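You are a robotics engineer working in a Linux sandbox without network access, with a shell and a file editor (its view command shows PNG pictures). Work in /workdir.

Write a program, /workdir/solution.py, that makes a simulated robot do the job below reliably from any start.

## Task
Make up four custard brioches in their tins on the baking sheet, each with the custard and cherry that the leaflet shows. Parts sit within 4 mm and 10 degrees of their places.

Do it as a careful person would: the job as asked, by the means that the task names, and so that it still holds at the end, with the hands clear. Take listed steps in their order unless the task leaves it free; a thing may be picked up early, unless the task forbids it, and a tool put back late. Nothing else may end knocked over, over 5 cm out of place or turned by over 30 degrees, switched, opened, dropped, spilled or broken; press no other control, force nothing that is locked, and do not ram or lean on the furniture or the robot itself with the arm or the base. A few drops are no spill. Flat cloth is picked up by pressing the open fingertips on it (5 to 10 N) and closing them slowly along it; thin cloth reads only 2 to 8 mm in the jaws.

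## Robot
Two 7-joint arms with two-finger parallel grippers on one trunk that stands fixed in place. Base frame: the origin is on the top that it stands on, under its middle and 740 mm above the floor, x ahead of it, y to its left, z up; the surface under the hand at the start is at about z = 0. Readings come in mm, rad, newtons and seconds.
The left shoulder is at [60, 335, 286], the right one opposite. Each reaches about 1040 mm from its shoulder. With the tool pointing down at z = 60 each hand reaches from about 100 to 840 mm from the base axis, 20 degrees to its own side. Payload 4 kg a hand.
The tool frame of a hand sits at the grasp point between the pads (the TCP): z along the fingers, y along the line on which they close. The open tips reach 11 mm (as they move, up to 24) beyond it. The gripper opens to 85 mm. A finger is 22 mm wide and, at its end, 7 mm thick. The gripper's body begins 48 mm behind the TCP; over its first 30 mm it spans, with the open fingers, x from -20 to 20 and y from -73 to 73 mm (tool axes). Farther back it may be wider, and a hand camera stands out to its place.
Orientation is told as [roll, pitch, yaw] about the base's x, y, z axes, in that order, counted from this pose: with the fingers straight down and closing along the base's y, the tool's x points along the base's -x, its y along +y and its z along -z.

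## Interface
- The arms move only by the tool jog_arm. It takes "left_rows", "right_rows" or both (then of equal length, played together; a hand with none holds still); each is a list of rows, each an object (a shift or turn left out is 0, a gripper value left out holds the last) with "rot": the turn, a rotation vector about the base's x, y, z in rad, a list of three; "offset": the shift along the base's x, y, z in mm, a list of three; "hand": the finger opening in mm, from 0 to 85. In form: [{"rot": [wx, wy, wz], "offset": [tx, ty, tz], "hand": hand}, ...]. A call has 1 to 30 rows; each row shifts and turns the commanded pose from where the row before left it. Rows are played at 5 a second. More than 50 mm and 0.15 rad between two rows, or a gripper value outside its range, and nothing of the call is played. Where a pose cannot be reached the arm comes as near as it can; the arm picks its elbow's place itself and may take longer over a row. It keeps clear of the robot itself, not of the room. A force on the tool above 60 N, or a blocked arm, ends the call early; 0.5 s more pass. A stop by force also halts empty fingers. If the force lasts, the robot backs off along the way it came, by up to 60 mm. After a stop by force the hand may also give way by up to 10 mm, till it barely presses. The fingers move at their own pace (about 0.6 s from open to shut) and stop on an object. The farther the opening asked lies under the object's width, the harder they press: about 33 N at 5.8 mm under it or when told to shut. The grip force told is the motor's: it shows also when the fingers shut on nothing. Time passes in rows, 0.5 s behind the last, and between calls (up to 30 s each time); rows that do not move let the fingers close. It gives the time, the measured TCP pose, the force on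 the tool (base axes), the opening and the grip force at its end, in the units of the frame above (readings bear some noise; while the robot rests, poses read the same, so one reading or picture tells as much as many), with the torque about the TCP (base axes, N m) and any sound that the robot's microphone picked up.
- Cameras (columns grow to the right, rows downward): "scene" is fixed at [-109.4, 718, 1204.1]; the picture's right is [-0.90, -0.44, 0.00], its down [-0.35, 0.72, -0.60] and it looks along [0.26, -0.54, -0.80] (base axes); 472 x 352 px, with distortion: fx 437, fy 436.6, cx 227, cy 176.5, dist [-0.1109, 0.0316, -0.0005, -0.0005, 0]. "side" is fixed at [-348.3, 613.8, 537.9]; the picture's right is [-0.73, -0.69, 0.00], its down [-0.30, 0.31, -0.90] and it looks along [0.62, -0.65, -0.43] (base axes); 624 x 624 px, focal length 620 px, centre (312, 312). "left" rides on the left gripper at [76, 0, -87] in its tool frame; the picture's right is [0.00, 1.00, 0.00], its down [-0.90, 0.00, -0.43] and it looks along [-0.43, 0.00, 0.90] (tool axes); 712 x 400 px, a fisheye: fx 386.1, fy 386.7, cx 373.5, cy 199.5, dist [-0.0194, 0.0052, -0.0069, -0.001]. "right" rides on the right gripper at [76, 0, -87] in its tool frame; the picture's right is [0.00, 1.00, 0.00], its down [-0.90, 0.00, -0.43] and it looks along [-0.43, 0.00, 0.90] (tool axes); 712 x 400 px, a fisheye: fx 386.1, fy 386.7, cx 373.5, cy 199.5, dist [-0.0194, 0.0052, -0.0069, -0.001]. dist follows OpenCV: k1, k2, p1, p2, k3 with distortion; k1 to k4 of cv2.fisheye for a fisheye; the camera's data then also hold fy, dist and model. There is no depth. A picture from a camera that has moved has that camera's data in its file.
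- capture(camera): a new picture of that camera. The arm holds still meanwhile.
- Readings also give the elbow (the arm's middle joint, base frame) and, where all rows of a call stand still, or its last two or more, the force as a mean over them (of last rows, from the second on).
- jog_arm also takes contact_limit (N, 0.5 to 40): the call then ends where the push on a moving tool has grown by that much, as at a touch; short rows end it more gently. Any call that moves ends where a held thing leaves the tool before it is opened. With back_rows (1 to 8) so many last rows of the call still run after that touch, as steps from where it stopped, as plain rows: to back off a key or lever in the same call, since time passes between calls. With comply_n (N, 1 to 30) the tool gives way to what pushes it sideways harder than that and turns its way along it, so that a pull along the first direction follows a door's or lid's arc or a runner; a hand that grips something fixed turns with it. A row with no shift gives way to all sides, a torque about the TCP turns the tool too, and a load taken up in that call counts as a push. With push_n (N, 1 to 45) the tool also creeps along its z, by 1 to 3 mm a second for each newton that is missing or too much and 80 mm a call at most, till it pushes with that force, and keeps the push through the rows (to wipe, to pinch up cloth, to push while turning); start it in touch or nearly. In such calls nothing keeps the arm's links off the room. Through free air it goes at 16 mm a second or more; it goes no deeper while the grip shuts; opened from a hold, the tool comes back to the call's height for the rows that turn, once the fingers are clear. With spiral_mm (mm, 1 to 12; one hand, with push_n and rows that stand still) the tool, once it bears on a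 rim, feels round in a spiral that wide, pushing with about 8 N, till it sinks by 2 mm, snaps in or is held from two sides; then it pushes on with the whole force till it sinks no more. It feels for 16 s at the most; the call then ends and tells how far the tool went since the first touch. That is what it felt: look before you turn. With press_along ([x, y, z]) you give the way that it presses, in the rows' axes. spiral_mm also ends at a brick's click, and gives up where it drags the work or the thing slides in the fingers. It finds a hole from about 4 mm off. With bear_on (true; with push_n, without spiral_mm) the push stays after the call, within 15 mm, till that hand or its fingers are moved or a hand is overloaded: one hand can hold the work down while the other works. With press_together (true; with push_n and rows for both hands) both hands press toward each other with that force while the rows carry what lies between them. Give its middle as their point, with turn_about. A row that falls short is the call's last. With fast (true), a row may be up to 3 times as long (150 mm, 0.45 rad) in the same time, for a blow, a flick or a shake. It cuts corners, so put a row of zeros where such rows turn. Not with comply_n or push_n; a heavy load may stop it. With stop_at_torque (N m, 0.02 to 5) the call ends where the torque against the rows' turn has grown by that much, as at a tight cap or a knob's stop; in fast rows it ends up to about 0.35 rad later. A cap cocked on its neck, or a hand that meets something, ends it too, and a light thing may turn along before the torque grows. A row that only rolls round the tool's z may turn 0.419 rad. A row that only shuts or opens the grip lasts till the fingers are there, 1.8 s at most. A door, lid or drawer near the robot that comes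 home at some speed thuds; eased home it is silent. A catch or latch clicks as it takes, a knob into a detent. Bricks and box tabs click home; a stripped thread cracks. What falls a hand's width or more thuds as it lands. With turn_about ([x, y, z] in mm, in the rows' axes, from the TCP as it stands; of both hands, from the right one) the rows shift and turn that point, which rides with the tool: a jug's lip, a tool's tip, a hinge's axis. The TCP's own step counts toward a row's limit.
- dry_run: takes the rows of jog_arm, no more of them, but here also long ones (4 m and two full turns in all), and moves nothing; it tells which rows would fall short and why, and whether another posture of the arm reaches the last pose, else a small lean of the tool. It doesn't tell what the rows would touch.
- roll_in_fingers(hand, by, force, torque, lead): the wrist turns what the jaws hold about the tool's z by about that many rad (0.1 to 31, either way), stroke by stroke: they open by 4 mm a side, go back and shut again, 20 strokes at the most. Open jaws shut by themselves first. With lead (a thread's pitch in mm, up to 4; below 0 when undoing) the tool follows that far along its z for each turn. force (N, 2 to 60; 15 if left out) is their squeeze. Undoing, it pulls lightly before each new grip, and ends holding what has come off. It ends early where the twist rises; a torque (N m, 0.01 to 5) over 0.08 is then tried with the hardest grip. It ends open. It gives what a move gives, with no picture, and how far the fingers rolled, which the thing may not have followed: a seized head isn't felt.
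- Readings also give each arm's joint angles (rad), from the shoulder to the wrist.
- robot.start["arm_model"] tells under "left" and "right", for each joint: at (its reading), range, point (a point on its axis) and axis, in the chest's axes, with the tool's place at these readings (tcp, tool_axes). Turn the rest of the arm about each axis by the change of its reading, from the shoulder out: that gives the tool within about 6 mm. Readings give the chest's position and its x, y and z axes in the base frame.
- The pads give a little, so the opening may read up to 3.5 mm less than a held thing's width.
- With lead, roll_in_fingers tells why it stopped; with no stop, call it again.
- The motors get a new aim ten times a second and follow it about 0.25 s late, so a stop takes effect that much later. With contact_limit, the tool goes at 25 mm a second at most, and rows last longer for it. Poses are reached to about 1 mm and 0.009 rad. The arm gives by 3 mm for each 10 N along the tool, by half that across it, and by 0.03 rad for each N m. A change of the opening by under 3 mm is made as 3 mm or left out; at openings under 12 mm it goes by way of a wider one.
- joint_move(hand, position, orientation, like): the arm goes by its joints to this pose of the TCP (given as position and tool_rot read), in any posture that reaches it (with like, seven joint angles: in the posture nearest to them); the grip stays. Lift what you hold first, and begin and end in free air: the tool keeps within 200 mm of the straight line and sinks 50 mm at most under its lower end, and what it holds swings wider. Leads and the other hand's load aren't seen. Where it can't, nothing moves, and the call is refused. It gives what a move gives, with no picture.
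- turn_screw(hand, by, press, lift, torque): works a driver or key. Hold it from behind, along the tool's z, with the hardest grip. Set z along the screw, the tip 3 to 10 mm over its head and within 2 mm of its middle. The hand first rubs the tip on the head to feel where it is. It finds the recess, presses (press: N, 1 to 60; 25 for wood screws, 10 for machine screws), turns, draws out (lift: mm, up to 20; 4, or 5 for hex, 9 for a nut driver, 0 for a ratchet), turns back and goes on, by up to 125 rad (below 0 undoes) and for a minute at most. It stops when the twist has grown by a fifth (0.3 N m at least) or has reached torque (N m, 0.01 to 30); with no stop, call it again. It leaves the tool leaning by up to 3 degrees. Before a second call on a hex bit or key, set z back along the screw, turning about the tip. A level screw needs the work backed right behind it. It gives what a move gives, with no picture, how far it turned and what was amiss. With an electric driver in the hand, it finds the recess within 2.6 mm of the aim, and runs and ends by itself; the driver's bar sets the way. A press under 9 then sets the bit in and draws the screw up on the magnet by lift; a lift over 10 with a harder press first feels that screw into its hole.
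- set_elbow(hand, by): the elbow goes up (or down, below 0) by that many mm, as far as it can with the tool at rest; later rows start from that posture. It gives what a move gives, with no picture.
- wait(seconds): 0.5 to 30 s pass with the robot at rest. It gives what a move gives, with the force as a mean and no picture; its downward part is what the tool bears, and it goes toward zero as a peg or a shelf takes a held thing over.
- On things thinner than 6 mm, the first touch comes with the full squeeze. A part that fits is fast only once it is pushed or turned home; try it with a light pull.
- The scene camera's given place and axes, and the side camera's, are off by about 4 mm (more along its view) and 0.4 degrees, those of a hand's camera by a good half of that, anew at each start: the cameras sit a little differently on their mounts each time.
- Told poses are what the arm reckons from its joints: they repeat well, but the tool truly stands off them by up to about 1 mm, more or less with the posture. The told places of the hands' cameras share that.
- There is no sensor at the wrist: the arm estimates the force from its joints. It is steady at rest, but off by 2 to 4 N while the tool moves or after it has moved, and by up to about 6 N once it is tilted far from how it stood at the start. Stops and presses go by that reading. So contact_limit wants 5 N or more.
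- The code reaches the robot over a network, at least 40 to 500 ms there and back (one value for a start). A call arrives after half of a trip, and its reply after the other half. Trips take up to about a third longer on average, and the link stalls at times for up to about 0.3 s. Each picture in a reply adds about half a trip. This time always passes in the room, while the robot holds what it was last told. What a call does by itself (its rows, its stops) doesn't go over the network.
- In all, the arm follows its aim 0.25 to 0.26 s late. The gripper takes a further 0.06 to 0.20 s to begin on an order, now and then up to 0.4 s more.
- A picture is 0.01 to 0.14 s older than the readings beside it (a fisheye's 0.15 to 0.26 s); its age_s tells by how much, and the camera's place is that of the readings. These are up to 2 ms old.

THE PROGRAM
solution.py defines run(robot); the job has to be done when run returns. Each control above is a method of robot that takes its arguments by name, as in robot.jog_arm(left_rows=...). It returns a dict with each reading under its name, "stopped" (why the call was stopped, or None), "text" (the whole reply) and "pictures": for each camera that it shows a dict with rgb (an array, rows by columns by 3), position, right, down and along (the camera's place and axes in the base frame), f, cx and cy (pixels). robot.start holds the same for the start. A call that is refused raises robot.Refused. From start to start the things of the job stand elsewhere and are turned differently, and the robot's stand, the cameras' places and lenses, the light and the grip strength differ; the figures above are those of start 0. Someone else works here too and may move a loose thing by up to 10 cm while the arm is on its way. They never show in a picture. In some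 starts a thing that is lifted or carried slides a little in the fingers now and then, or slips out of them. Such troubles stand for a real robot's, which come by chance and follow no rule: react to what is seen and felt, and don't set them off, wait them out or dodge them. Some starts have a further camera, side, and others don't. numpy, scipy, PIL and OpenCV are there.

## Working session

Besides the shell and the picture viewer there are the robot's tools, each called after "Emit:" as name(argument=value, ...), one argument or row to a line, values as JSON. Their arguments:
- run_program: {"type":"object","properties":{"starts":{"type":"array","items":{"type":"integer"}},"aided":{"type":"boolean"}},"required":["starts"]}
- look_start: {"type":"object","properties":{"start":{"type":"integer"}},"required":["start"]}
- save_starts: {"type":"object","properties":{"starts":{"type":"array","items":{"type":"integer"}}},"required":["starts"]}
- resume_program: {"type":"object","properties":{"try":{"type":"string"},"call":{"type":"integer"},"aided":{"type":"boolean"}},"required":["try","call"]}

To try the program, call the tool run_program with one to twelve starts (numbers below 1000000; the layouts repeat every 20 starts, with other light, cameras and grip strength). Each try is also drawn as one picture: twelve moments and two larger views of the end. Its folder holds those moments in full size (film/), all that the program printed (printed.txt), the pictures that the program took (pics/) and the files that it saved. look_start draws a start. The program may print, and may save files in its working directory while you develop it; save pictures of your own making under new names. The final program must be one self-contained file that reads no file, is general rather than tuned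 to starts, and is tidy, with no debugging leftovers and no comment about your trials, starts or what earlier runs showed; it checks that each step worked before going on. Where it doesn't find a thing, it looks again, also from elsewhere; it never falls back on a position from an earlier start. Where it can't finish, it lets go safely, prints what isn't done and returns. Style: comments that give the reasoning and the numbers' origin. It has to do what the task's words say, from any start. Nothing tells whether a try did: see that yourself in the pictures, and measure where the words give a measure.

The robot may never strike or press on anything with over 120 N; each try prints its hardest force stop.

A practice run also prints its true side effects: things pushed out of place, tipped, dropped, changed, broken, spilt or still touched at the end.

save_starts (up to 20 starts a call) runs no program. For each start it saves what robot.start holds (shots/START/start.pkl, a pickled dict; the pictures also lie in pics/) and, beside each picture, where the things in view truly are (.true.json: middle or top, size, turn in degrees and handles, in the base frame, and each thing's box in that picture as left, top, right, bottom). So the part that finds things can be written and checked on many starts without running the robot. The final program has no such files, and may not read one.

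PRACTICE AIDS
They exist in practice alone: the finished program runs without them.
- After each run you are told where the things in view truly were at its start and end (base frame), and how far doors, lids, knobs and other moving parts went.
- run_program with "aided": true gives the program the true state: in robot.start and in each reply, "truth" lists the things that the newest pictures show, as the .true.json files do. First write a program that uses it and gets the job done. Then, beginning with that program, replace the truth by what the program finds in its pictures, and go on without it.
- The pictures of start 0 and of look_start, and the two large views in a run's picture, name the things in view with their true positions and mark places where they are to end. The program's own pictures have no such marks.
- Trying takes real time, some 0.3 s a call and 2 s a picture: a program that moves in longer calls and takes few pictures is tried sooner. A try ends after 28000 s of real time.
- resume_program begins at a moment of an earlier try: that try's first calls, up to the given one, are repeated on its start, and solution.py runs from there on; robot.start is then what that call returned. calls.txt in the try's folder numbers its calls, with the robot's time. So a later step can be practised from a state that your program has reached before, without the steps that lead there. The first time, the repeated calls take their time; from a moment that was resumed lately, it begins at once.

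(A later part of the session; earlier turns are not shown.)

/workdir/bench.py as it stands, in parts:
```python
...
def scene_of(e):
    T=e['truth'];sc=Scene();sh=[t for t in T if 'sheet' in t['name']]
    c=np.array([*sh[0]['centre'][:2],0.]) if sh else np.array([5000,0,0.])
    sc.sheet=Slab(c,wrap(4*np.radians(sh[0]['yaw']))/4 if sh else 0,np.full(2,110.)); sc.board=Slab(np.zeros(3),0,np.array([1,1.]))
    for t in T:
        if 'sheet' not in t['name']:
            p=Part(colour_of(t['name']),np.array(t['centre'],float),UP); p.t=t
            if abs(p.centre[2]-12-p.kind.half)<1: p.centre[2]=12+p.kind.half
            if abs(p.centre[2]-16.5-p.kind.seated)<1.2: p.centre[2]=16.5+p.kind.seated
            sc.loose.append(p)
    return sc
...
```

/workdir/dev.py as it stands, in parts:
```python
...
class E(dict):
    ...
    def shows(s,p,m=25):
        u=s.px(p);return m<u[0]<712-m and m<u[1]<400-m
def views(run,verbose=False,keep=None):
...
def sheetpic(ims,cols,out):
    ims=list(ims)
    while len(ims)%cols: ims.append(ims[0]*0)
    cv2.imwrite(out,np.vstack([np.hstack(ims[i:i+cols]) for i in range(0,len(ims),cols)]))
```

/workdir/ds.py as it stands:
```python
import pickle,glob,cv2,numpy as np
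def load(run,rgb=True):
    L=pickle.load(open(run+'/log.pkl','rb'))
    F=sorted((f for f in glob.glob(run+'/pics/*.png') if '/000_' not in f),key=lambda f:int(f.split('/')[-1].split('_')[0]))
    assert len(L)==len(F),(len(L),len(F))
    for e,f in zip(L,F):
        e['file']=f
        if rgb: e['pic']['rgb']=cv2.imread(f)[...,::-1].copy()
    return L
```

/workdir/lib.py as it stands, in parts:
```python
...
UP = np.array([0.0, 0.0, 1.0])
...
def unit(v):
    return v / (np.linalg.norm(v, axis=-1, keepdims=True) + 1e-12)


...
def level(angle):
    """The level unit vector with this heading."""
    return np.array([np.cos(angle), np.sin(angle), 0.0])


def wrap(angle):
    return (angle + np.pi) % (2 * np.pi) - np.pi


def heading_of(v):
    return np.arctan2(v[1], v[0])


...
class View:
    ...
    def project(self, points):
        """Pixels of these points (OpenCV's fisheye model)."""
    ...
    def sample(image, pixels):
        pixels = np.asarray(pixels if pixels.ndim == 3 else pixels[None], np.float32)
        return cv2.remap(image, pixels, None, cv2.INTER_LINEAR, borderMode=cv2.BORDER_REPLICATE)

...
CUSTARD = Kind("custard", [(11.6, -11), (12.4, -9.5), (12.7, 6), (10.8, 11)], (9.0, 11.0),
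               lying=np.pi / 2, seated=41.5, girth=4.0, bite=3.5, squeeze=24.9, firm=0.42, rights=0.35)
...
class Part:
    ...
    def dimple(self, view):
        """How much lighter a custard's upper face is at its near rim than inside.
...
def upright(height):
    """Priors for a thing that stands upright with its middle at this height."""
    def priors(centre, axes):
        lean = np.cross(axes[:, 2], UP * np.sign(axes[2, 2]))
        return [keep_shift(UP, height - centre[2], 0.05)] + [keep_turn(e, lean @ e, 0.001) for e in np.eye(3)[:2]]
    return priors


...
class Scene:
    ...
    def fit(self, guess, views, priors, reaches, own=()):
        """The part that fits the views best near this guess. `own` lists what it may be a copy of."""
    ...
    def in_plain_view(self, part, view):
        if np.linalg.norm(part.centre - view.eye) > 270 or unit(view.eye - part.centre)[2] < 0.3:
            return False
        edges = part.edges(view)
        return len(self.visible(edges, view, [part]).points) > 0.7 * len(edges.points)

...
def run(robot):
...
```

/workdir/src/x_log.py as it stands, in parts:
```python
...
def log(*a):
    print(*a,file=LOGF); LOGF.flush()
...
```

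View /workdir/m1.png

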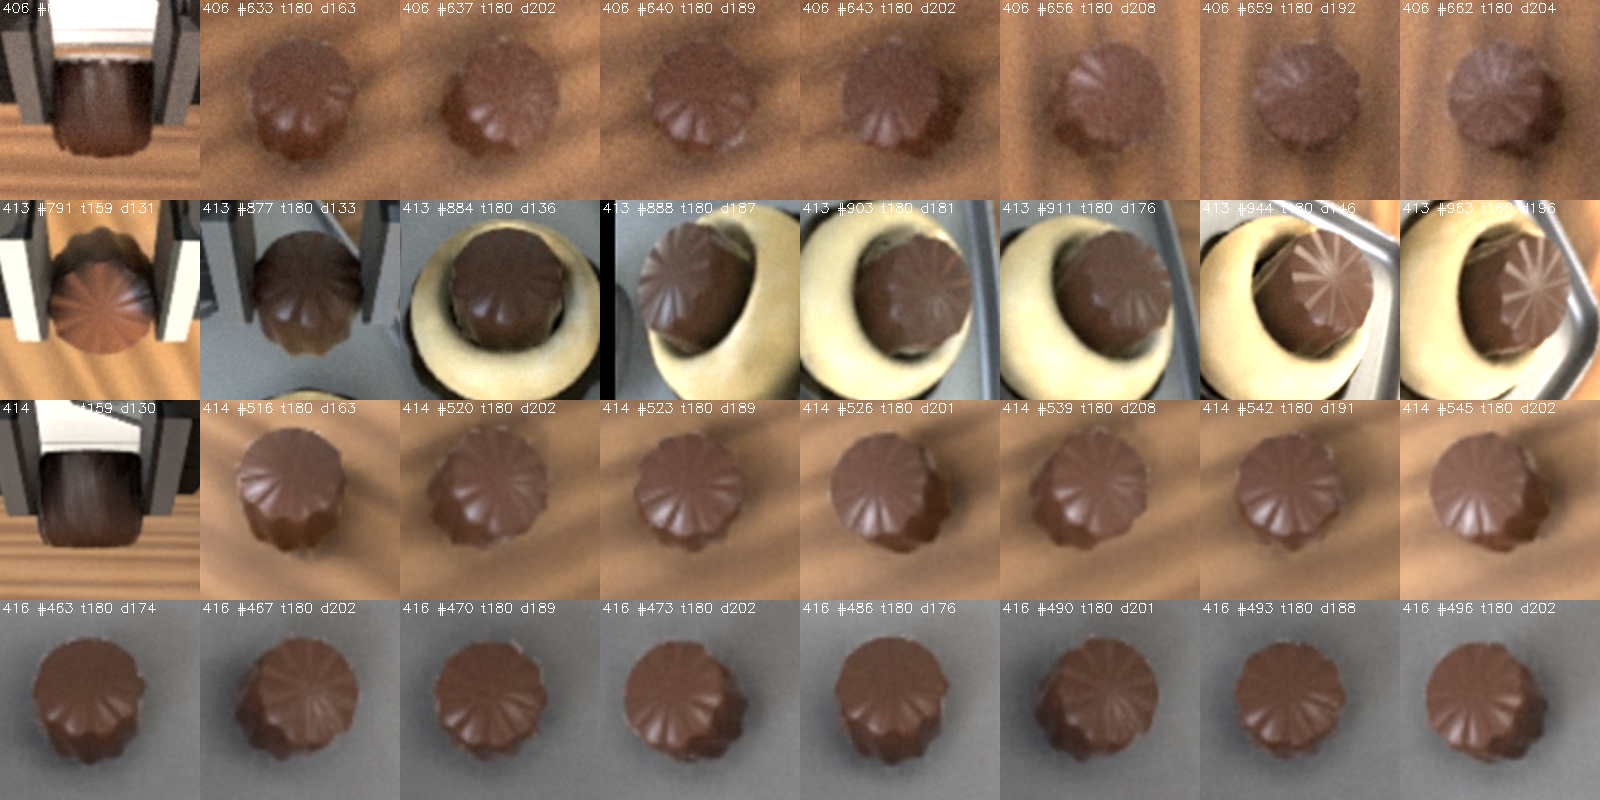

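View /workdir/m0.png

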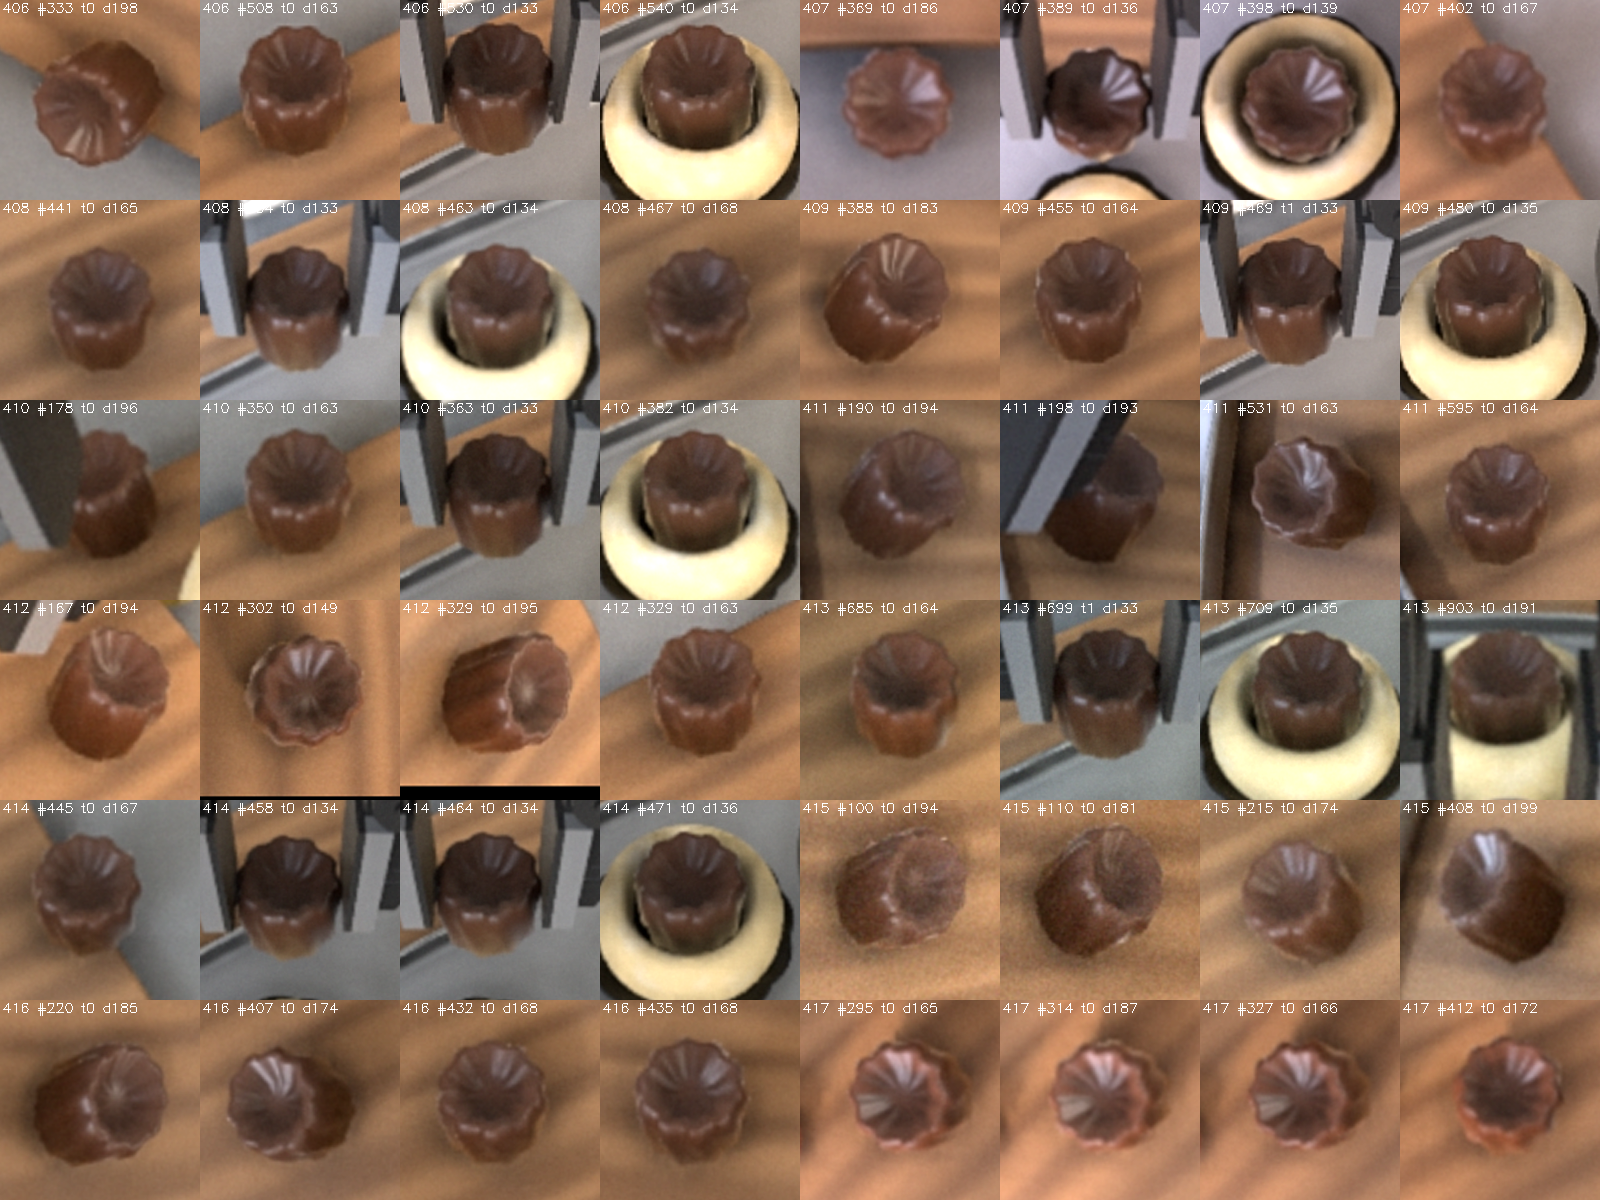

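```bash
cd /workdir && grep -n "custard" runs/019_start413/log.txt | cut -c1-230 | sed -n 28,75p
```

```text
322: #753 t840 take chocolate custard@[326.2, -446.2, 24.7] t90 az-179 s0.78 chocolate custard@[295.3, -150.5, 58.0] t0 az0 s0.00 True
323:  #753 t840 examine chocolate custard@[326.2, -446.2, 24.7] t90 az-179 s0.78
324:    refresh -> chocolate custard@[326.5, -446.1, 24.7] t90 az179 s0.57 [true err [0.5, -0.1, -0.3] tilt 90] lacking {}
325:   examine -> chocolate custard@[326.9, -446.1, 24.5] t89 az0 s0.59 [true err [0.9, -0.1, -0.5] tilt 90]
326:   refresh -> chocolate custard@[325.2, -447.8, 24.6] t89 az0 s0.79 [true err [-0.8, -1.8, -0.4] tilt 90] lacking {}
327:  #768 t855 close_on chocolate custard@[325.2, -447.8, 24.6] t89 az0 s0.79 right [336.66, -447.97, 40.18, -3.16, -0.45] o51 c5.1
340: #801 t893 take chocolate custard@[326.2, -446.2, 23.0] t0 az0 s0.79 chocolate custard@[295.3, -150.5, 58.0] t0 az0 s0.00 True
341:   refresh -> chocolate custard@[326.2, -450.6, 23.0] t0 az-140 s0.54 lacking {}
342:   dimple -> chocolate custard 1.04
343:  #804 t898 examine chocolate custard@[326.2, -450.6, 23.0] t179 az39 s0.54
344:    refresh -> chocolate custard@[325.4, -450.3, 23.0] t179 az-20 s0.52 lacking {}
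345:    dimple -> chocolate custard 1.15
346:    dimple -> chocolate custard 1.01
347:    dimple -> chocolate custard 0.90
348:   examine -> chocolate custard@[326.1, -450.3, 23.0] t179 az11 s0.53
349:  !! SETBACK there is no way to grip the chocolate custard
351:  refresh -> red cherry@[240.3, -345.6, 20.3] t0 az114 s0.88; green cherry@[300.9, -346.4, 20.3] t0 az-170 s0.97; chocolate custard@[325.2, -451.2, 23.0] t179 az11 s0.60 lacking {}
353: #824 t911 take chocolate custard@[325.2, -451.2, 23.0] t179 az11 s0.60 chocolate custard@[295.3, -150.5, 58.0] t0 az0 s0.00 True
354:  #824 t911 examine chocolate custard@[325.2, -451.2, 23.0] t179 az11 s0.60
355:    refresh -> chocolate custard@[325.5, -450.9, 23.0] t179 az-39 s0.53 lacking {}
356:    dimple -> chocolate custard 1.09
357:    dimple -> chocolate custard 1.06
358:    dimple -> chocolate custard 0.95
359:   examine -> chocolate custard@[325.5, -450.9, 23.0] t179 az-39 s0.53
360:  !! SETBACK there is no way to grip the chocolate custard
362:  refresh -> red cherry@[240.3, -345.6, 20.3] t0 az114 s0.88; green cherry@[301.0, -346.5, 20.3] t0 az-20 s0.95; chocolate custard@[325.4, -451.8, 23.0] t179 az-25 s0.54 lacking {}
364: #843 t924 take chocolate custard@[325.4, -451.8, 23.0] t179 az-25 s0.54 chocolate custard@[295.3, -150.5, 58.0] t0 az0 s0.00 True
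365:  #843 t924 examine chocolate custard@[325.4, -451.8, 23.0] t179 az-25 s0.54
366:    refresh -> chocolate custard@[325.4, -451.0, 23.0] t179 az-23 s0.54 lacking {}
367:    dimple -> chocolate custard 1.09
368:    dimple -> chocolate custard 1.07
369:    dimple -> chocolate custard 0.97
370:   examine -> chocolate custard@[325.4, -451.0, 23.0] t0 az156 s0.54
371:   refresh -> chocolate custard@[326.5, -450.8, 23.0] t0 az-130 s0.54 lacking {}
372:  #857 t936 close_on chocolate custard@[326.5, -450.8, 23.0] t0 az-130 s0.54 right [329.14, -452.28, 47.02, -0.52, 0.15] o51 c0.7
383:   check_top -> True chocolate custard n1 off [0.9, 0.4] s0.69 tilt 7.2 s0.75 [true err [1.7, -0.9, 0.0] tilt 180]
393:   check_top -> True vanilla custard n1 off [0.5, 1.4] s0.87 tilt 2.3 s0.88 [true err [-0.4, 0.8, -0.0] tilt 0]
408:   check_top -> True vanilla custard n1 off [0.9, 0.1] s0.70 tilt 2.6 s0.67 [true err [0.0, -1.2, -0.0] tilt 0]
421:   check_top -> True chocolate custard n1 off [-0.5, 0.1] s0.67 tilt 0.6 s0.67 [true err [0.2, -0.2, -0.0] tilt 0]
437:   check_top -> True chocolate custard n1 off [-1.0, -0.1] s0.67 tilt 6.0 s0.75 [true err [-0.3, -2.0, 0.0] tilt 180]
455:   check_top -> True chocolate custard n1 off [1.1, -0.1] s0.69 tilt 6.9 s0.72 [true err [0.4, -2.8, 0.0] tilt 180]
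```

```bash
cd /workdir && cat > faces.py <<'EOF'
# rectified end faces of custards on end -> /tmp/faces.pkl
from bench import *
G=np.arange(-15,15.1,0.5)
def one(run):
    R=[]
    def ok(e): return e['tag']!='survey' and e['truth'] and any('custard' in t['name'] and (t['tilt']<4 or t['tilt']>176) and e.shows(t['centre'],30) and np.linalg.norm(e.eye-t['centre'])<230 for t in e['truth'])
    for e in views(run,keep=ok):
        sc=scene_of(e);v=e['v']
        for p in sc.loose:
            if p.kind is not CUSTARD or 4<p.t['tilt']<176 or np.linalg.norm(v.eye-p.centre)>230 or not sc.in_plain_view(p,v): continue
            if any(q is not p and np.linalg.norm((q.centre-p.centre)[:2])<8 and q.centre[2]>p.centre[2] for q in sc.loose): continue
            if np.linalg.norm(p.centre-v.tool_at)<35 and v.opening<30: continue
            f=sc.fit(p,[v],upright(p.centre[2]),(4,3,2,1.5,1.5),[p])
            if np.linalg.norm(f.centre-p.centre)>3: continue
            top=f.centre+11*UP;a=heading_of(v.eye-top)
            P=top+G[:,None,None]*level(a)+G[None,:,None]*level(a+np.pi/2)
            R.append(dict(run=run[-3:],n=e['n'],colour=p.colour,up=p.t['tilt']<90,z=p.centre[2],el=unit(v.eye-top)[2],d=np.linalg.norm(v.eye-top),patch=v.sample(v.rgb,v.project(P)),old=f.dimple(v) if hasattr(f,'dimple') else 0,tag=e['tag'],score=f.score))
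    return R
if __name__=='__main__':
    R=sum(Pool(2).map(one,sum((sorted(glob.glob('runs/'+a+'*')) for a in sys.argv[2:]),[])),[])
    pickle.dump(R,open(sys.argv[1],'wb'))
    for c in('chocolate','vanilla'):
        for up in (1,0):
            for lo,hi in((0,40),(40,80)):
                s=[r['old'] for r in R if r['colour']==c and r['up']==up and lo<r['z']<hi]
                if s: print(c,up,lo,len(s),np.percentile(s,(0,2,10,50,90,98,100)).round(2))
EOF
time python3 faces.py /tmp/faces.pkl 018 019
```

```text
Traceback (most recent call last):
  File "/workdir/faces.py", line 20, in <module>
    R=sum(Pool(2).map(one,sum((sorted(glob.glob('runs/'+a+'*')) for a in sys.argv[2:]),[])),[])
TypeError: can only concatenate list (not "NoneType") to list

real	0m14.586s
user	0m24.429s
sys	0m0.814s
```

```bash
cd /workdir && python3 - <<'EOF'
s=open('faces.py').read()
s=s.replace("score=f.score))\n","score=f.score))\n",1)
print(repr(s[s.index('score=f.score'):][:80]))
EOF
sed -n 1,25p faces.py | cut -c1-100; grep -n "def one" bench.py
```

```text
"score=f.score))\n    return R\nif __name__=='__main__':\n    R=sum(Pool(2).map(one,"
# rectified end faces of custards on end -> /tmp/faces.pkl
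from bench import *
G=np.arange(-15,15.1,0.5)
def one(run):
    R=[]
    def ok(e): return e['tag']!='survey' and e['truth'] and any('custard' in t['name'] and (t['tilt'
    for e in views(run,keep=ok):
        sc=scene_of(e);v=e['v']
        for p in sc.loose:
            if p.kind is not CUSTARD or 4<p.t['tilt']<176 or np.linalg.norm(v.eye-p.centre)>230 or n
            if any(q is not p and np.linalg.norm((q.centre-p.centre)[:2])<8 and q.centre[2]>p.centre
            if np.linalg.norm(p.centre-v.tool_at)<35 and v.opening<30: continue
            f=sc.fit(p,[v],upright(p.centre[2]),(4,3,2,1.5,1.5),[p])
            if np.linalg.norm(f.centre-p.centre)>3: continue
            top=f.centre+11*UP;a=heading_of(v.eye-top)
            P=top+G[:,None,None]*level(a)+G[None,:,None]*level(a+np.pi/2)
            R.append(dict(run=run[-3:],n=e['n'],colour=p.colour,up=p.t['tilt']<90,z=p.centre[2],el=u
    return R
if __name__=='__main__':
    R=sum(Pool(2).map(one,sum((sorted(glob.glob('runs/'+a+'*')) for a in sys.argv[2:]),[])),[])
    pickle.dump(R,open(sys.argv[1],'wb'))
    for c in('chocolate','vanilla'):
        for up in (1,0):
            for lo,hi in((0,40),(40,80)):
                s=[r['old'] for r in R if r['colour']==c and r['up']==up and lo<r['z']<hi]
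17:def one(run):
```

```bash
cd /workdir && python3 - <<'EOF'
import faces,glob
for r in sorted(glob.glob('runs/018*'))[:2]:
    R=faces.one(r); print(r,type(R),R and len(R))
EOF
grep -n "^def \|^[a-zA-Z_]* *=" bench.py dev.py; free -m
```

```text
runs/018_start201 <class 'list'> 25
runs/018_start202 <class 'list'> 21
bench.py:5:def colour_of(n): return next(c for c in KINDS if c in n.split())
bench.py:6:def scene_of(e):
bench.py:17:def one(run):
dev.py:2:src=''.join(open(f).read() for f in sorted(glob.glob('/workdir/src/[a-w]_*.py')))
dev.py:6:def tool(e):
dev.py:19:def views(run,verbose=False,keep=None):
dev.py:30:def draw(v,edges,im=None,S=1,col=(0,255,0)):
dev.py:34:def sheetpic(ims,cols,out):
               total        used        free      shared  buff/cache   available
Mem:            3984         408        3180          13         631        3576
Swap:              0           0           0
```

```bash
cd /workdir && python3 - <<'EOF'
s=open('faces.py').read()
s=s.replace("R=sum(Pool(2).map(one,sum((sorted(glob.glob('runs/'+a+'*')) for a in sys.argv[2:]),[])),[])","runs=[r for a in sys.argv[2:] for r in sorted(glob.glob('runs/'+a+'*'))]\n    out=Pool(2).map(one,runs);print([o and len(o) for o in out]);R=[x for o in out if o for x in o]")
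open('faces.py','w').write(s)
EOF
time python3 faces.py /tmp/faces.pkl 018 019
```

```text
[25, 21, 32, 14, 19, 18, 36, 18, 22, 25, 20, 19, 26, 20, None, 32, 48, 17]
chocolate 1 0 100 [1.05 1.08 1.13 1.31 1.62 1.79 2.08]
chocolate 1 40 95 [ 1.15  1.17  1.25  1.4   4.63  7.86 11.39]
chocolate 0 0 49 [0.92 0.92 0.93 0.98 1.02 1.03 1.04]
chocolate 0 40 4 [0.95 0.98 1.14 1.97 2.43 2.45 2.45]
vanilla 1 0 95 [1.03 1.06 1.08 1.15 1.29 1.34 1.37]
vanilla 1 40 69 [1.07 1.07 1.13 1.24 1.32 1.4  1.41]
real	0m13.962s
user	0m23.358s
sys	0m0.822s
```

```bash
cd /workdir && python3 - <<'EOF'
import faces,glob
R=faces.one('runs/019_start414'); print(type(R),R and len(R))
EOF
time python3 faces.py /tmp/faces.pkl 018 019
```

```text
[25, 21, 32, 14, 19, 18, 36, 18, 22, 25, 20, 19, 26, 20, None, 32, 48, 17]
chocolate 1 0 100 [1.05 1.08 1.13 1.31 1.62 1.79 2.08]
chocolate 1 40 95 [ 1.15  1.17  1.25  1.4   4.63  7.86 11.39]
chocolate 0 0 49 [0.92 0.92 0.93 0.98 1.02 1.03 1.04]
chocolate 0 40 4 [0.95 0.98 1.14 1.97 2.43 2.45 2.45]
vanilla 1 0 95 [1.03 1.06 1.08 1.15 1.29 1.34 1.37]
vanilla 1 40 69 [1.07 1.07 1.13 1.24 1.32 1.4  1.41]Traceback (most recent call last):
  File "<stdin>", line 2, in <module>
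  File "/workdir/faces.py", line 8, in one
    sc=scene_of(e);v=e['v']
  File "/workdir/bench.py", line 12, in scene_of
    p=Part(colour_of(t['name']),np.array(t['centre'],float),UP); p.t=t
           ~~~~~~~~~^^^^^^^^^^^
  File "/workdir/bench.py", line 5, in colour_of
    def colour_of(n): return next(c for c in KINDS if c in n.split())
                             ~~~~^^^^^^^^^^^^^^^^^^^^^^^^^^^^^^^^^^^^
StopIteration

real	0m14.140s
user	0m23.404s
sys	0m0.767s
```

```bash
cd /workdir && python3 - <<'EOF'
import ds
L=ds.load('runs/019_start414',False)
print({t['name'] for e in L for t in e['truth'] or []})
for e in L:
    for t in e['truth'] or []:
        if not any(k in t['name'] for k in ('tin','dough','custard','cherry','sheet')): print(e['n'],t)
EOF
```

```text
{'brioche leaflet', 'set vanilla custard', 'red candied cherry', 'brioche board', 'green candied cherry', 'black fluted tin', 'set chocolate custard', 'ringed baking sheet', 'silver fluted tin', 'hollowed dough ball'}
77 {'name': 'brioche leaflet', 'centre': [632.0, 45.0, 133.0], 'size': [420.0, 193.0, 265.0], 'yaw': -90.0, 'tilt': 0, 'foot_top_z': [0.0, 265.0]}
77 {'name': 'brioche board', 'centre': [345.0, 0.0, 6.0], 'size': [920.0, 330.0, 12.0], 'yaw': -90.0, 'tilt': 0, 'foot_top_z': [0.0, 12.0]}
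99 {'name': 'brioche board', 'centre': [345.0, 0.0, 6.0], 'size': [920.0, 330.0, 12.0], 'yaw': -90.0, 'tilt': 0, 'foot_top_z': [0.0, 12.0]}
105 {'name': 'brioche board', 'centre': [345.0, 0.0, 6.0], 'size': [920.0, 330.0, 12.0], 'yaw': -90.0, 'tilt': 0, 'foot_top_z': [0.0, 12.0]}
129 {'name': 'brioche board', 'centre': [345.0, 0.0, 6.0], 'size': [920.0, 330.0, 12.0], 'yaw': -90.0, 'tilt': 0, 'foot_top_z': [0.0, 12.0]}
388 {'name': 'brioche leaflet', 'centre': [632.0, 45.0, 133.0], 'size': [420.0, 193.0, 265.0], 'yaw': -90.0, 'tilt': 0, 'foot_top_z': [0.0, 265.0]}
475 {'name': 'brioche board', 'centre': [345.0, 0.0, 6.0], 'size': [920.0, 330.0, 12.0], 'yaw': -90.0, 'tilt': 0, 'foot_top_z': [0.0, 12.0]}
481 {'name': 'brioche board', 'centre': [345.0, 0.0, 6.0], 'size': [920.0, 330.0, 12.0], 'yaw': -90.0, 'tilt': 0, 'foot_top_z': [0.0, 12.0]}
504 {'name': 'brioche board', 'centre': [345.0, 0.0, 6.0], 'size': [920.0, 330.0, 12.0], 'yaw': -90.0, 'tilt': 0, 'foot_top_z': [0.0, 12.0]}
516 {'name': 'brioche board', 'centre': [345.0, 0.0, 6.0], 'size': [920.0, 330.0, 12.0], 'yaw': -90.0, 'tilt': 0, 'foot_top_z': [0.0, 12.0]}
516 {'name': 'brioche leaflet', 'centre': [632.0, 45.0, 133.0], 'size': [420.0, 193.0, 265.0], 'yaw': -90.0, 'tilt': 0, 'foot_top_z': [0.0, 265.0]}
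526 {'name': 'brioche board', 'centre': [345.0, 0.0, 6.0], 'size': [920.0, 330.0, 12.0], 'yaw': -90.0, 'tilt': 0, 'foot_top_z': [0.0, 12.0]}
545 {'name': 'brioche board', 'centre': [345.0, 0.0, 6.0], 'size': [920.0, 330.0, 12.0], 'yaw': -90.0, 'tilt': 0, 'foot_top_z': [0.0, 12.0]}
564 {'name': 'brioche board', 'centre': [345.0, 0.0, 6.0], 'size': [920.0, 330.0, 12.0], 'yaw': -90.0, 'tilt': 0, 'foot_top_z': [0.0, 12.0]}
583 {'name': 'brioche board', 'centre': [345.0, 0.0, 6.0], 'size': [920.0, 330.0, 12.0], 'yaw': -90.0, 'tilt': 0, 'foot_top_z': [0.0, 12.0]}
602 {'name': 'brioche board', 'centre': [345.0, 0.0, 6.0], 'size': [920.0, 330.0, 12.0], 'yaw': -90.0, 'tilt': 0, 'foot_top_z': [0.0, 12.0]}
621 {'name': 'brioche board', 'centre': [345.0, 0.0, 6.0], 'size': [920.0, 330.0, 12.0], 'yaw': -90.0, 'tilt': 0, 'foot_top_z': [0.0, 12.0]}
640 {'name': 'brioche board', 'centre': [345.0, 0.0, 6.0], 'size': [920.0, 330.0, 12.0], 'yaw': -90.0, 'tilt': 0, 'foot_top_z': [0.0, 12.0]}
```

```bash
cd /workdir && sed -i "s/if 'sheet' not in t\['name'\]:/if not any(k in t['name'] for k in('sheet','board','leaflet')):/" bench.py && python3 faces.py /tmp/faces.pkl 018 019 && cat > t21.py <<'EOF'
from dev import *
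R=pickle.load(open('/tmp/faces.pkl','rb'))
rng=np.random.default_rng(1)
def pic(r):
    p=r['patch'];p=p/np.median(p[15:46,15:46].mean(2))*100
    c=cv2.resize(np.clip(p,0,255).astype(np.uint8)[...,::-1],(130,130),interpolation=cv2.INTER_CUBIC)
    cv2.putText(c,'%s %.2f e%.2f'%(r['run'],r['old'],r['el']),(2,12),0,0.4,(255,255,255),1);return c
A=sorted([r for r in R if r['up'] and r['colour']=='chocolate' and r['z']<40],key=lambda r:r['old'])[:24]
B=[r for r in R if not r['up']];B=[B[k] for k in rng.permutation(len(B))[:36]]
C=sorted([r for r in R if r['up'] and r['colour']=='vanilla' and r['z']<40],key=lambda r:r['old'])[:24]
sheetpic([pic(r) for r in A+B+C],12,'m0.png')
EOF
python3 t21.py
```

```text
[25, 21, 32, 14, 19, 18, 36, 18, 22, 25, 20, 19, 26, 20, 51, 32, 48, 17]
chocolate 1 0 101 [1.05 1.08 1.13 1.31 1.62 1.79 2.08]
chocolate 1 40 96 [ 1.15  1.17  1.25  1.4   4.57  7.83 11.39]
chocolate 0 0 72 [0.86 0.88 0.92 0.97 1.02 1.04 1.36]
chocolate 0 40 4 [0.95 0.98 1.14 1.97 2.43 2.45 2.45]
vanilla 1 0 105 [1.03 1.06 1.08 1.15 1.28 1.34 1.37]
vanilla 1 40 85 [1.07 1.08 1.13 1.23 1.33 1.4  1.41]
```

View /workdir/m0.png

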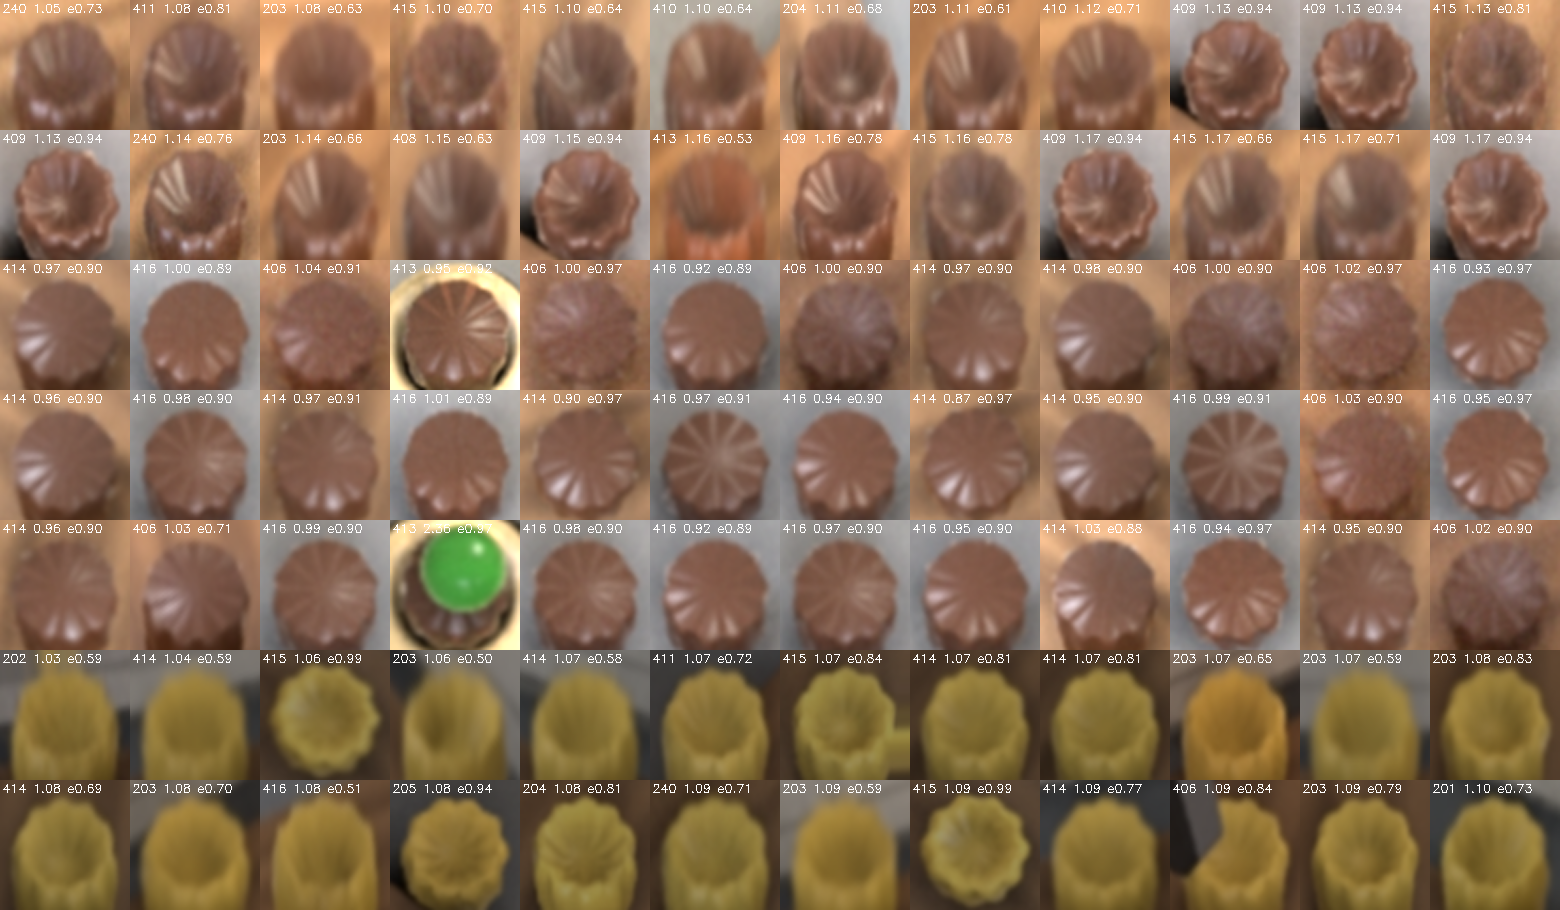

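```bash
cd /workdir && cat > t22.py <<'EOF'
from dev import *
import sys
R=[r for f in sys.argv[1:] for r in pickle.load(open(f,'rb'))]
R=[r for r in R if r['el']>0.78 and r['score']>0.4]
A=np.arange(48)*np.pi/24;RR=np.arange(0,13.1,0.5)
for r in R:
    uv=np.stack([30+2*RR[:,None]*np.sin(A),30+2*RR[:,None]*np.cos(A)],-1).astype(np.float32)
    r['pol']=cv2.remap(r['patch'],uv,None,cv2.INTER_LINEAR)
R=[r for r in R if not (r['pol'][:8,:,1].mean()>1.1*r['pol'][:8,:,0].mean() or r['pol'][:8,:,0].mean()>3*r['pol'][:8,:,1].mean())]
def ch(p,k): return {'rb':np.maximum(p[...,0]-p[...,2],1),'r':p[...,0],'rb2':p[...,0]-0.6*p[...,2],'rg':np.maximum(p[...,0]-p[...,1],1)}[k]
def band(x,lo,hi): return x[(RR>=lo)&(RR<=hi)]
def report(name,f):
    out=[]
    for c,up in(('chocolate',1),('vanilla',1),('chocolate',0),('vanilla',0)):
        s=np.array([f(r['pol']) for r in R if r['colour']==c and r['up']==up])
        if len(s): out.append('%s%d n%d %s'%(c[0],up,len(s),np.percentile(s,(0,3,50) if up else (50,97,100)).round(2)))
    print('%-28s'%name,' | '.join(out))
if __name__=='__main__':
  np.set_printoptions(linewidth=200,precision=2,suppress=True)
  for up in(1,0):
    for nm,sel in(('near',abs(wrap(A))<1),('side',abs(abs(wrap(A))-1.57)<.5),('far',abs(wrap(A))>2.1)):
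        P=np.array([np.log(ch(r['pol'],'rb2'))[:,sel].mean(1) for r in R if r['up']==up and r['colour']=='chocolate']);P-=P[:,8:20].mean(1)[:,None]
        print(up,nm,P.mean(0)[::2],'\n      sd',P.std(0)[::2])
  for k in('rb','r','rb2'):
    for sp in(1.0,1.6,3.2):
        sel=abs(wrap(A))<sp
        for rim,inn in(((9.5,11),(3,7)),((9,10.5),(5,7.5)),((9,10.5),(1,5))):
            report('%s %.1f %s %s'%(k,sp,rim,inn),lambda p:np.median(band(ch(p,k),*rim).mean(0)[sel]/band(ch(p,k),*inn).mean(0)[sel]))
EOF
python3 t22.py /tmp/faces.pkl
```

```text
1 near [ 0.02  0.03  0.02  0.   -0.03 -0.06 -0.09 -0.07  0.02  0.16  0.27  0.32  0.3   0.26] 
      sd [0.08 0.07 0.06 0.06 0.06 0.05 0.04 0.03 0.05 0.06 0.08 0.12 0.15 0.18]
1 side [-0.1  -0.11 -0.12 -0.12 -0.12 -0.1  -0.06  0.01  0.08  0.12  0.14  0.16  0.18  0.17] 
      sd [0.05 0.05 0.04 0.04 0.03 0.03 0.02 0.01 0.02 0.03 0.05 0.08 0.17 0.26]
1 far [-0.15 -0.17 -0.17 -0.15 -0.12 -0.08 -0.03  0.02  0.07  0.09  0.11  0.24  0.33  0.34] 
      sd [0.06 0.05 0.04 0.04 0.03 0.02 0.01 0.01 0.02 0.03 0.07 0.19 0.27 0.28]
0 near [-0.   -0.   -0.   -0.   -0.   -0.   -0.   -0.    0.    0.    0.   -0.   -0.04 -0.13] 
      sd [0.03 0.03 0.02 0.02 0.01 0.01 0.01 0.   0.01 0.01 0.02 0.02 0.03 0.07]
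0 side [ 0.01  0.01  0.01  0.01  0.    0.    0.    0.   -0.   -0.   -0.01 -0.02 -0.04 -0.06] 
      sd [0.02 0.01 0.01 0.01 0.01 0.01 0.   0.   0.01 0.01 0.01 0.05 0.14 0.25]
0 far [ 0.03  0.02  0.02  0.01  0.01  0.01  0.   -0.   -0.   -0.01 -0.01  0.03  0.04  0.04] 
      sd [0.03 0.03 0.02 0.02 0.01 0.01 0.01 0.   0.01 0.01 0.06 0.17 0.27 0.31]
rb 1.0 (9.5, 11) (3, 7)      c1 n136 [1.08 1.12 1.35] | v1 n150 [1.04 1.07 1.22] | c0 n71 [0.97 1.02 1.04]
rb 1.0 (9, 10.5) (5, 7.5)    c1 n136 [1.08 1.12 1.33] | v1 n150 [1.04 1.07 1.21] | c0 n71 [0.97 1.02 1.04]
rb 1.0 (9, 10.5) (1, 5)      c1 n136 [1.07 1.09 1.26] | v1 n150 [1.02 1.06 1.19] | c0 n71 [0.95 1.08 1.09]
rb 1.6 (9.5, 11) (3, 7)      c1 n136 [1.08 1.15 1.37] | v1 n150 [1.05 1.07 1.22] | c0 n71 [0.97 1.04 1.05]
rb 1.6 (9, 10.5) (5, 7.5)    c1 n136 [1.08 1.14 1.32] | v1 n150 [1.05 1.07 1.19] | c0 n71 [0.98 1.02 1.03]
rb 1.6 (9, 10.5) (1, 5)      c1 n136 [1.11 1.14 1.28] | v1 n150 [1.05 1.08 1.19] | c0 n71 [0.97 1.08 1.11]
rb 3.2 (9.5, 11) (3, 7)      c1 n136 [1.08 1.13 1.39] | v1 n150 [0.96 0.99 1.14] | c0 n71 [0.95 1.18 1.21]
rb 3.2 (9, 10.5) (5, 7.5)    c1 n136 [0.97 1.12 1.29] | v1 n150 [0.99 1.01 1.13] | c0 n71 [0.97 1.1  1.12]
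rb 3.2 (9, 10.5) (1, 5)      c1 n136 [1.14 1.16 1.35] | v1 n150 [1.04 1.05 1.16] | c0 n71 [0.97 1.17 1.21]
r 1.0 (9.5, 11) (3, 7)       c1 n136 [0.89 1.13 1.47] | v1 n150 [1.04 1.09 1.32] | c0 n71 [1.02 1.1  1.11]
r 1.0 (9, 10.5) (5, 7.5)     c1 n136 [0.94 1.16 1.41] | v1 n150 [1.05 1.1  1.29] | c0 n71 [1.02 1.07 1.08]
r 1.0 (9, 10.5) (1, 5)       c1 n136 [1.04 1.05 1.3 ] | v1 n150 [1.05 1.07 1.24] | c0 n71 [1.04 1.12 1.13]
r 1.6 (9.5, 11) (3, 7)       c1 n136 [1.04 1.14 1.4 ] | v1 n150 [1.07 1.09 1.29] | c0 n71 [1.01 1.05 1.08]
r 1.6 (9, 10.5) (5, 7.5)     c1 n136 [1.09 1.17 1.35] | v1 n150 [1.08 1.1  1.25] | c0 n71 [1.01 1.04 1.05]
r 1.6 (9, 10.5) (1, 5)       c1 n136 [1.07 1.09 1.28] | v1 n150 [1.07 1.09 1.24] | c0 n71 [1.02 1.08 1.09]
r 3.2 (9.5, 11) (3, 7)       c1 n136 [1.05 1.11 1.24] | v1 n150 [1.03 1.05 1.16] | c0 n71 [1.02 1.07 1.16]
r 3.2 (9, 10.5) (5, 7.5)     c1 n136 [1.02 1.07 1.17] | v1 n150 [1.03 1.04 1.14] | c0 n71 [1.   1.04 1.09]
r 3.2 (9, 10.5) (1, 5)       c1 n136 [1.1  1.12 1.24] | v1 n150 [1.05 1.08 1.19] | c0 n71 [1.01 1.05 1.15]
rb2 1.0 (9.5, 11) (3, 7)     c1 n136 [1.1  1.12 1.42] | v1 n150 [1.06 1.08 1.27] | c0 n71 [1.   1.05 1.07]
rb2 1.0 (9, 10.5) (5, 7.5)   c1 n136 [1.1  1.14 1.39] | v1 n150 [1.07 1.08 1.25] | c0 n71 [1.   1.04 1.05]
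rb2 1.0 (9, 10.5) (1, 5)     c1 n136 [1.05 1.08 1.27] | v1 n150 [1.05 1.07 1.21] | c0 n71 [1.   1.07 1.08]
rb2 1.6 (9.5, 11) (3, 7)     c1 n136 [1.11 1.14 1.39] | v1 n150 [1.06 1.08 1.25] | c0 n71 [1.   1.04 1.07]
rb2 1.6 (9, 10.5) (5, 7.5)   c1 n136 [1.13 1.14 1.33] | v1 n150 [1.07 1.08 1.22] | c0 n71 [1.   1.03 1.05]
rb2 1.6 (9, 10.5) (1, 5)     c1 n136 [1.08 1.1  1.28] | v1 n150 [1.05 1.09 1.22] | c0 n71 [1.   1.05 1.07]
rb2 3.2 (9.5, 11) (3, 7)     c1 n136 [1.09 1.14 1.31] | v1 n150 [1.   1.03 1.15] | c0 n71 [1.   1.05 1.12]
rb2 3.2 (9, 10.5) (5, 7.5)   c1 n136 [1.06 1.1  1.22] | v1 n150 [1.01 1.04 1.14] | c0 n71 [1.   1.03 1.07]
rb2 3.2 (9, 10.5) (1, 5)     c1 n136 [1.11 1.14 1.28] | v1 n150 [1.04 1.07 1.18] | c0 n71 [0.99 1.04 1.09]
```

```bash
cd /workdir && cat > t23.py <<'EOF'
from t22 import *
for k in('r','rb2','rb'):
    for sp in(0.8,1.2,1.6):
        sel=abs(wrap(A))<sp
        for rim,tr,inn in(((9,10.5),(5.5,7.5),(2.5,4)),((9.5,10.5),(6,7.5),(2.5,4.5)),((9,10.5),(5,7.5),(1,4))):
            def f(p,m=np.mean):
                x=np.log(ch(p,k));return m((band(x,*rim).mean(0)+band(x,*inn).mean(0)-2*band(x,*tr).mean(0))[sel])
            report('%s %.1f %s %s'%(k,sp,rim[0],inn[0]),f)
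EOF
python3 t23.py /tmp/faces.pkl
```

```text
r 0.8 9 2.5                  c1 n136 [-0.25  0.17  0.45] | v1 n150 [-0.05  0.06  0.29] | c0 n71 [0.02 0.06 0.07]
r 0.8 9.5 2.5                c1 n136 [-0.3   0.21  0.48] | v1 n150 [-0.09  0.03  0.31] | c0 n71 [0.01 0.06 0.07]
r 0.8 9 1                    c1 n136 [-0.3   0.15  0.46] | v1 n150 [-0.06  0.08  0.31] | c0 n71 [0.02 0.07 0.08]
r 1.2 9 2.5                  c1 n136 [-0.14  0.16  0.39] | v1 n150 [-0.05  0.07  0.26] | c0 n71 [0.   0.05 0.06]
r 1.2 9.5 2.5                c1 n136 [-0.19  0.19  0.41] | v1 n150 [-0.08  0.03  0.27] | c0 n71 [0.   0.05 0.06]
r 1.2 9 1                    c1 n136 [-0.18  0.12  0.41] | v1 n150 [-0.05  0.08  0.28] | c0 n71 [0.01 0.06 0.07]
r 1.6 9 2.5                  c1 n136 [-0.08  0.14  0.32] | v1 n150 [-0.02  0.07  0.22] | c0 n71 [0.   0.05 0.05]
r 1.6 9.5 2.5                c1 n136 [-0.13  0.13  0.33] | v1 n150 [-0.05  0.04  0.22] | c0 n71 [-0.    0.04  0.05]
r 1.6 9 1                    c1 n136 [-0.11  0.12  0.33] | v1 n150 [-0.02  0.08  0.25] | c0 n71 [0.   0.05 0.06]
rb2 0.8 9 2.5                c1 n136 [-0.09  0.19  0.41] | v1 n150 [-0.01  0.05  0.26] | c0 n71 [0.   0.02 0.04]
rb2 0.8 9.5 2.5              c1 n136 [-0.13  0.19  0.44] | v1 n150 [-0.04  0.01  0.26] | c0 n71 [0.   0.02 0.04]
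rb2 0.8 9 1                  c1 n136 [-0.07  0.17  0.41] | v1 n150 [-0.01  0.08  0.27] | c0 n71 [0.   0.03 0.04]
rb2 1.2 9 2.5                c1 n136 [-0.03  0.16  0.36] | v1 n150 [-0.01  0.05  0.23] | c0 n71 [0.   0.02 0.04]
rb2 1.2 9.5 2.5              c1 n136 [-0.07  0.16  0.37] | v1 n150 [-0.04  0.02  0.23] | c0 n71 [0.   0.02 0.04]
rb2 1.2 9 1                  c1 n136 [-0.01  0.16  0.37] | v1 n150 [-0.    0.07  0.25] | c0 n71 [0.   0.03 0.03]
rb2 1.6 9 2.5                c1 n136 [-0.01  0.14  0.29] | v1 n150 [0.01 0.06 0.19] | c0 n71 [0.   0.02 0.02]
rb2 1.6 9.5 2.5              c1 n136 [-0.05  0.14  0.3 ] | v1 n150 [-0.02  0.03  0.19] | c0 n71 [-0.    0.01  0.02]
rb2 1.6 9 1                  c1 n136 [0.01 0.14 0.31] | v1 n150 [0.01 0.08 0.22] | c0 n71 [0.   0.02 0.03]
rb 0.8 9 2.5                 c1 n136 [0.02 0.07 0.34] | v1 n150 [-0.04  0.03  0.21] | c0 n71 [-0.03  0.05  0.05]
rb 0.8 9.5 2.5               c1 n136 [-0.03  0.05  0.34] | v1 n150 [-0.06 -0.    0.21] | c0 n71 [-0.04  0.06  0.08]
rb 0.8 9 1                   c1 n136 [0.05 0.08 0.36] | v1 n150 [-0.03  0.05  0.23] | c0 n71 [-0.03  0.05  0.06]
rb 1.2 9 2.5                 c1 n136 [0.06 0.09 0.31] | v1 n150 [-0.03  0.02  0.19] | c0 n71 [-0.02  0.08  0.1 ]
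rb 1.2 9.5 2.5               c1 n136 [0.01 0.08 0.3 ] | v1 n150 [-0.05  0.01  0.19] | c0 n71 [-0.02  0.1   0.12]
rb 1.2 9 1                   c1 n136 [0.05 0.11 0.32] | v1 n150 [-0.02  0.05  0.22] | c0 n71 [-0.02  0.08  0.09]
rb 1.6 9 2.5                 c1 n136 [0.04 0.09 0.27] | v1 n150 [-0.    0.02  0.16] | c0 n71 [-0.01  0.1   0.11]
rb 1.6 9.5 2.5               c1 n136 [0.01 0.06 0.26] | v1 n150 [-0.02  0.02  0.15] | c0 n71 [-0.02  0.12  0.13]
rb 1.6 9 1                   c1 n136 [0.02 0.1  0.31] | v1 n150 [-0.01  0.05  0.19] | c0 n71 [-0.01  0.1   0.1 ]
```

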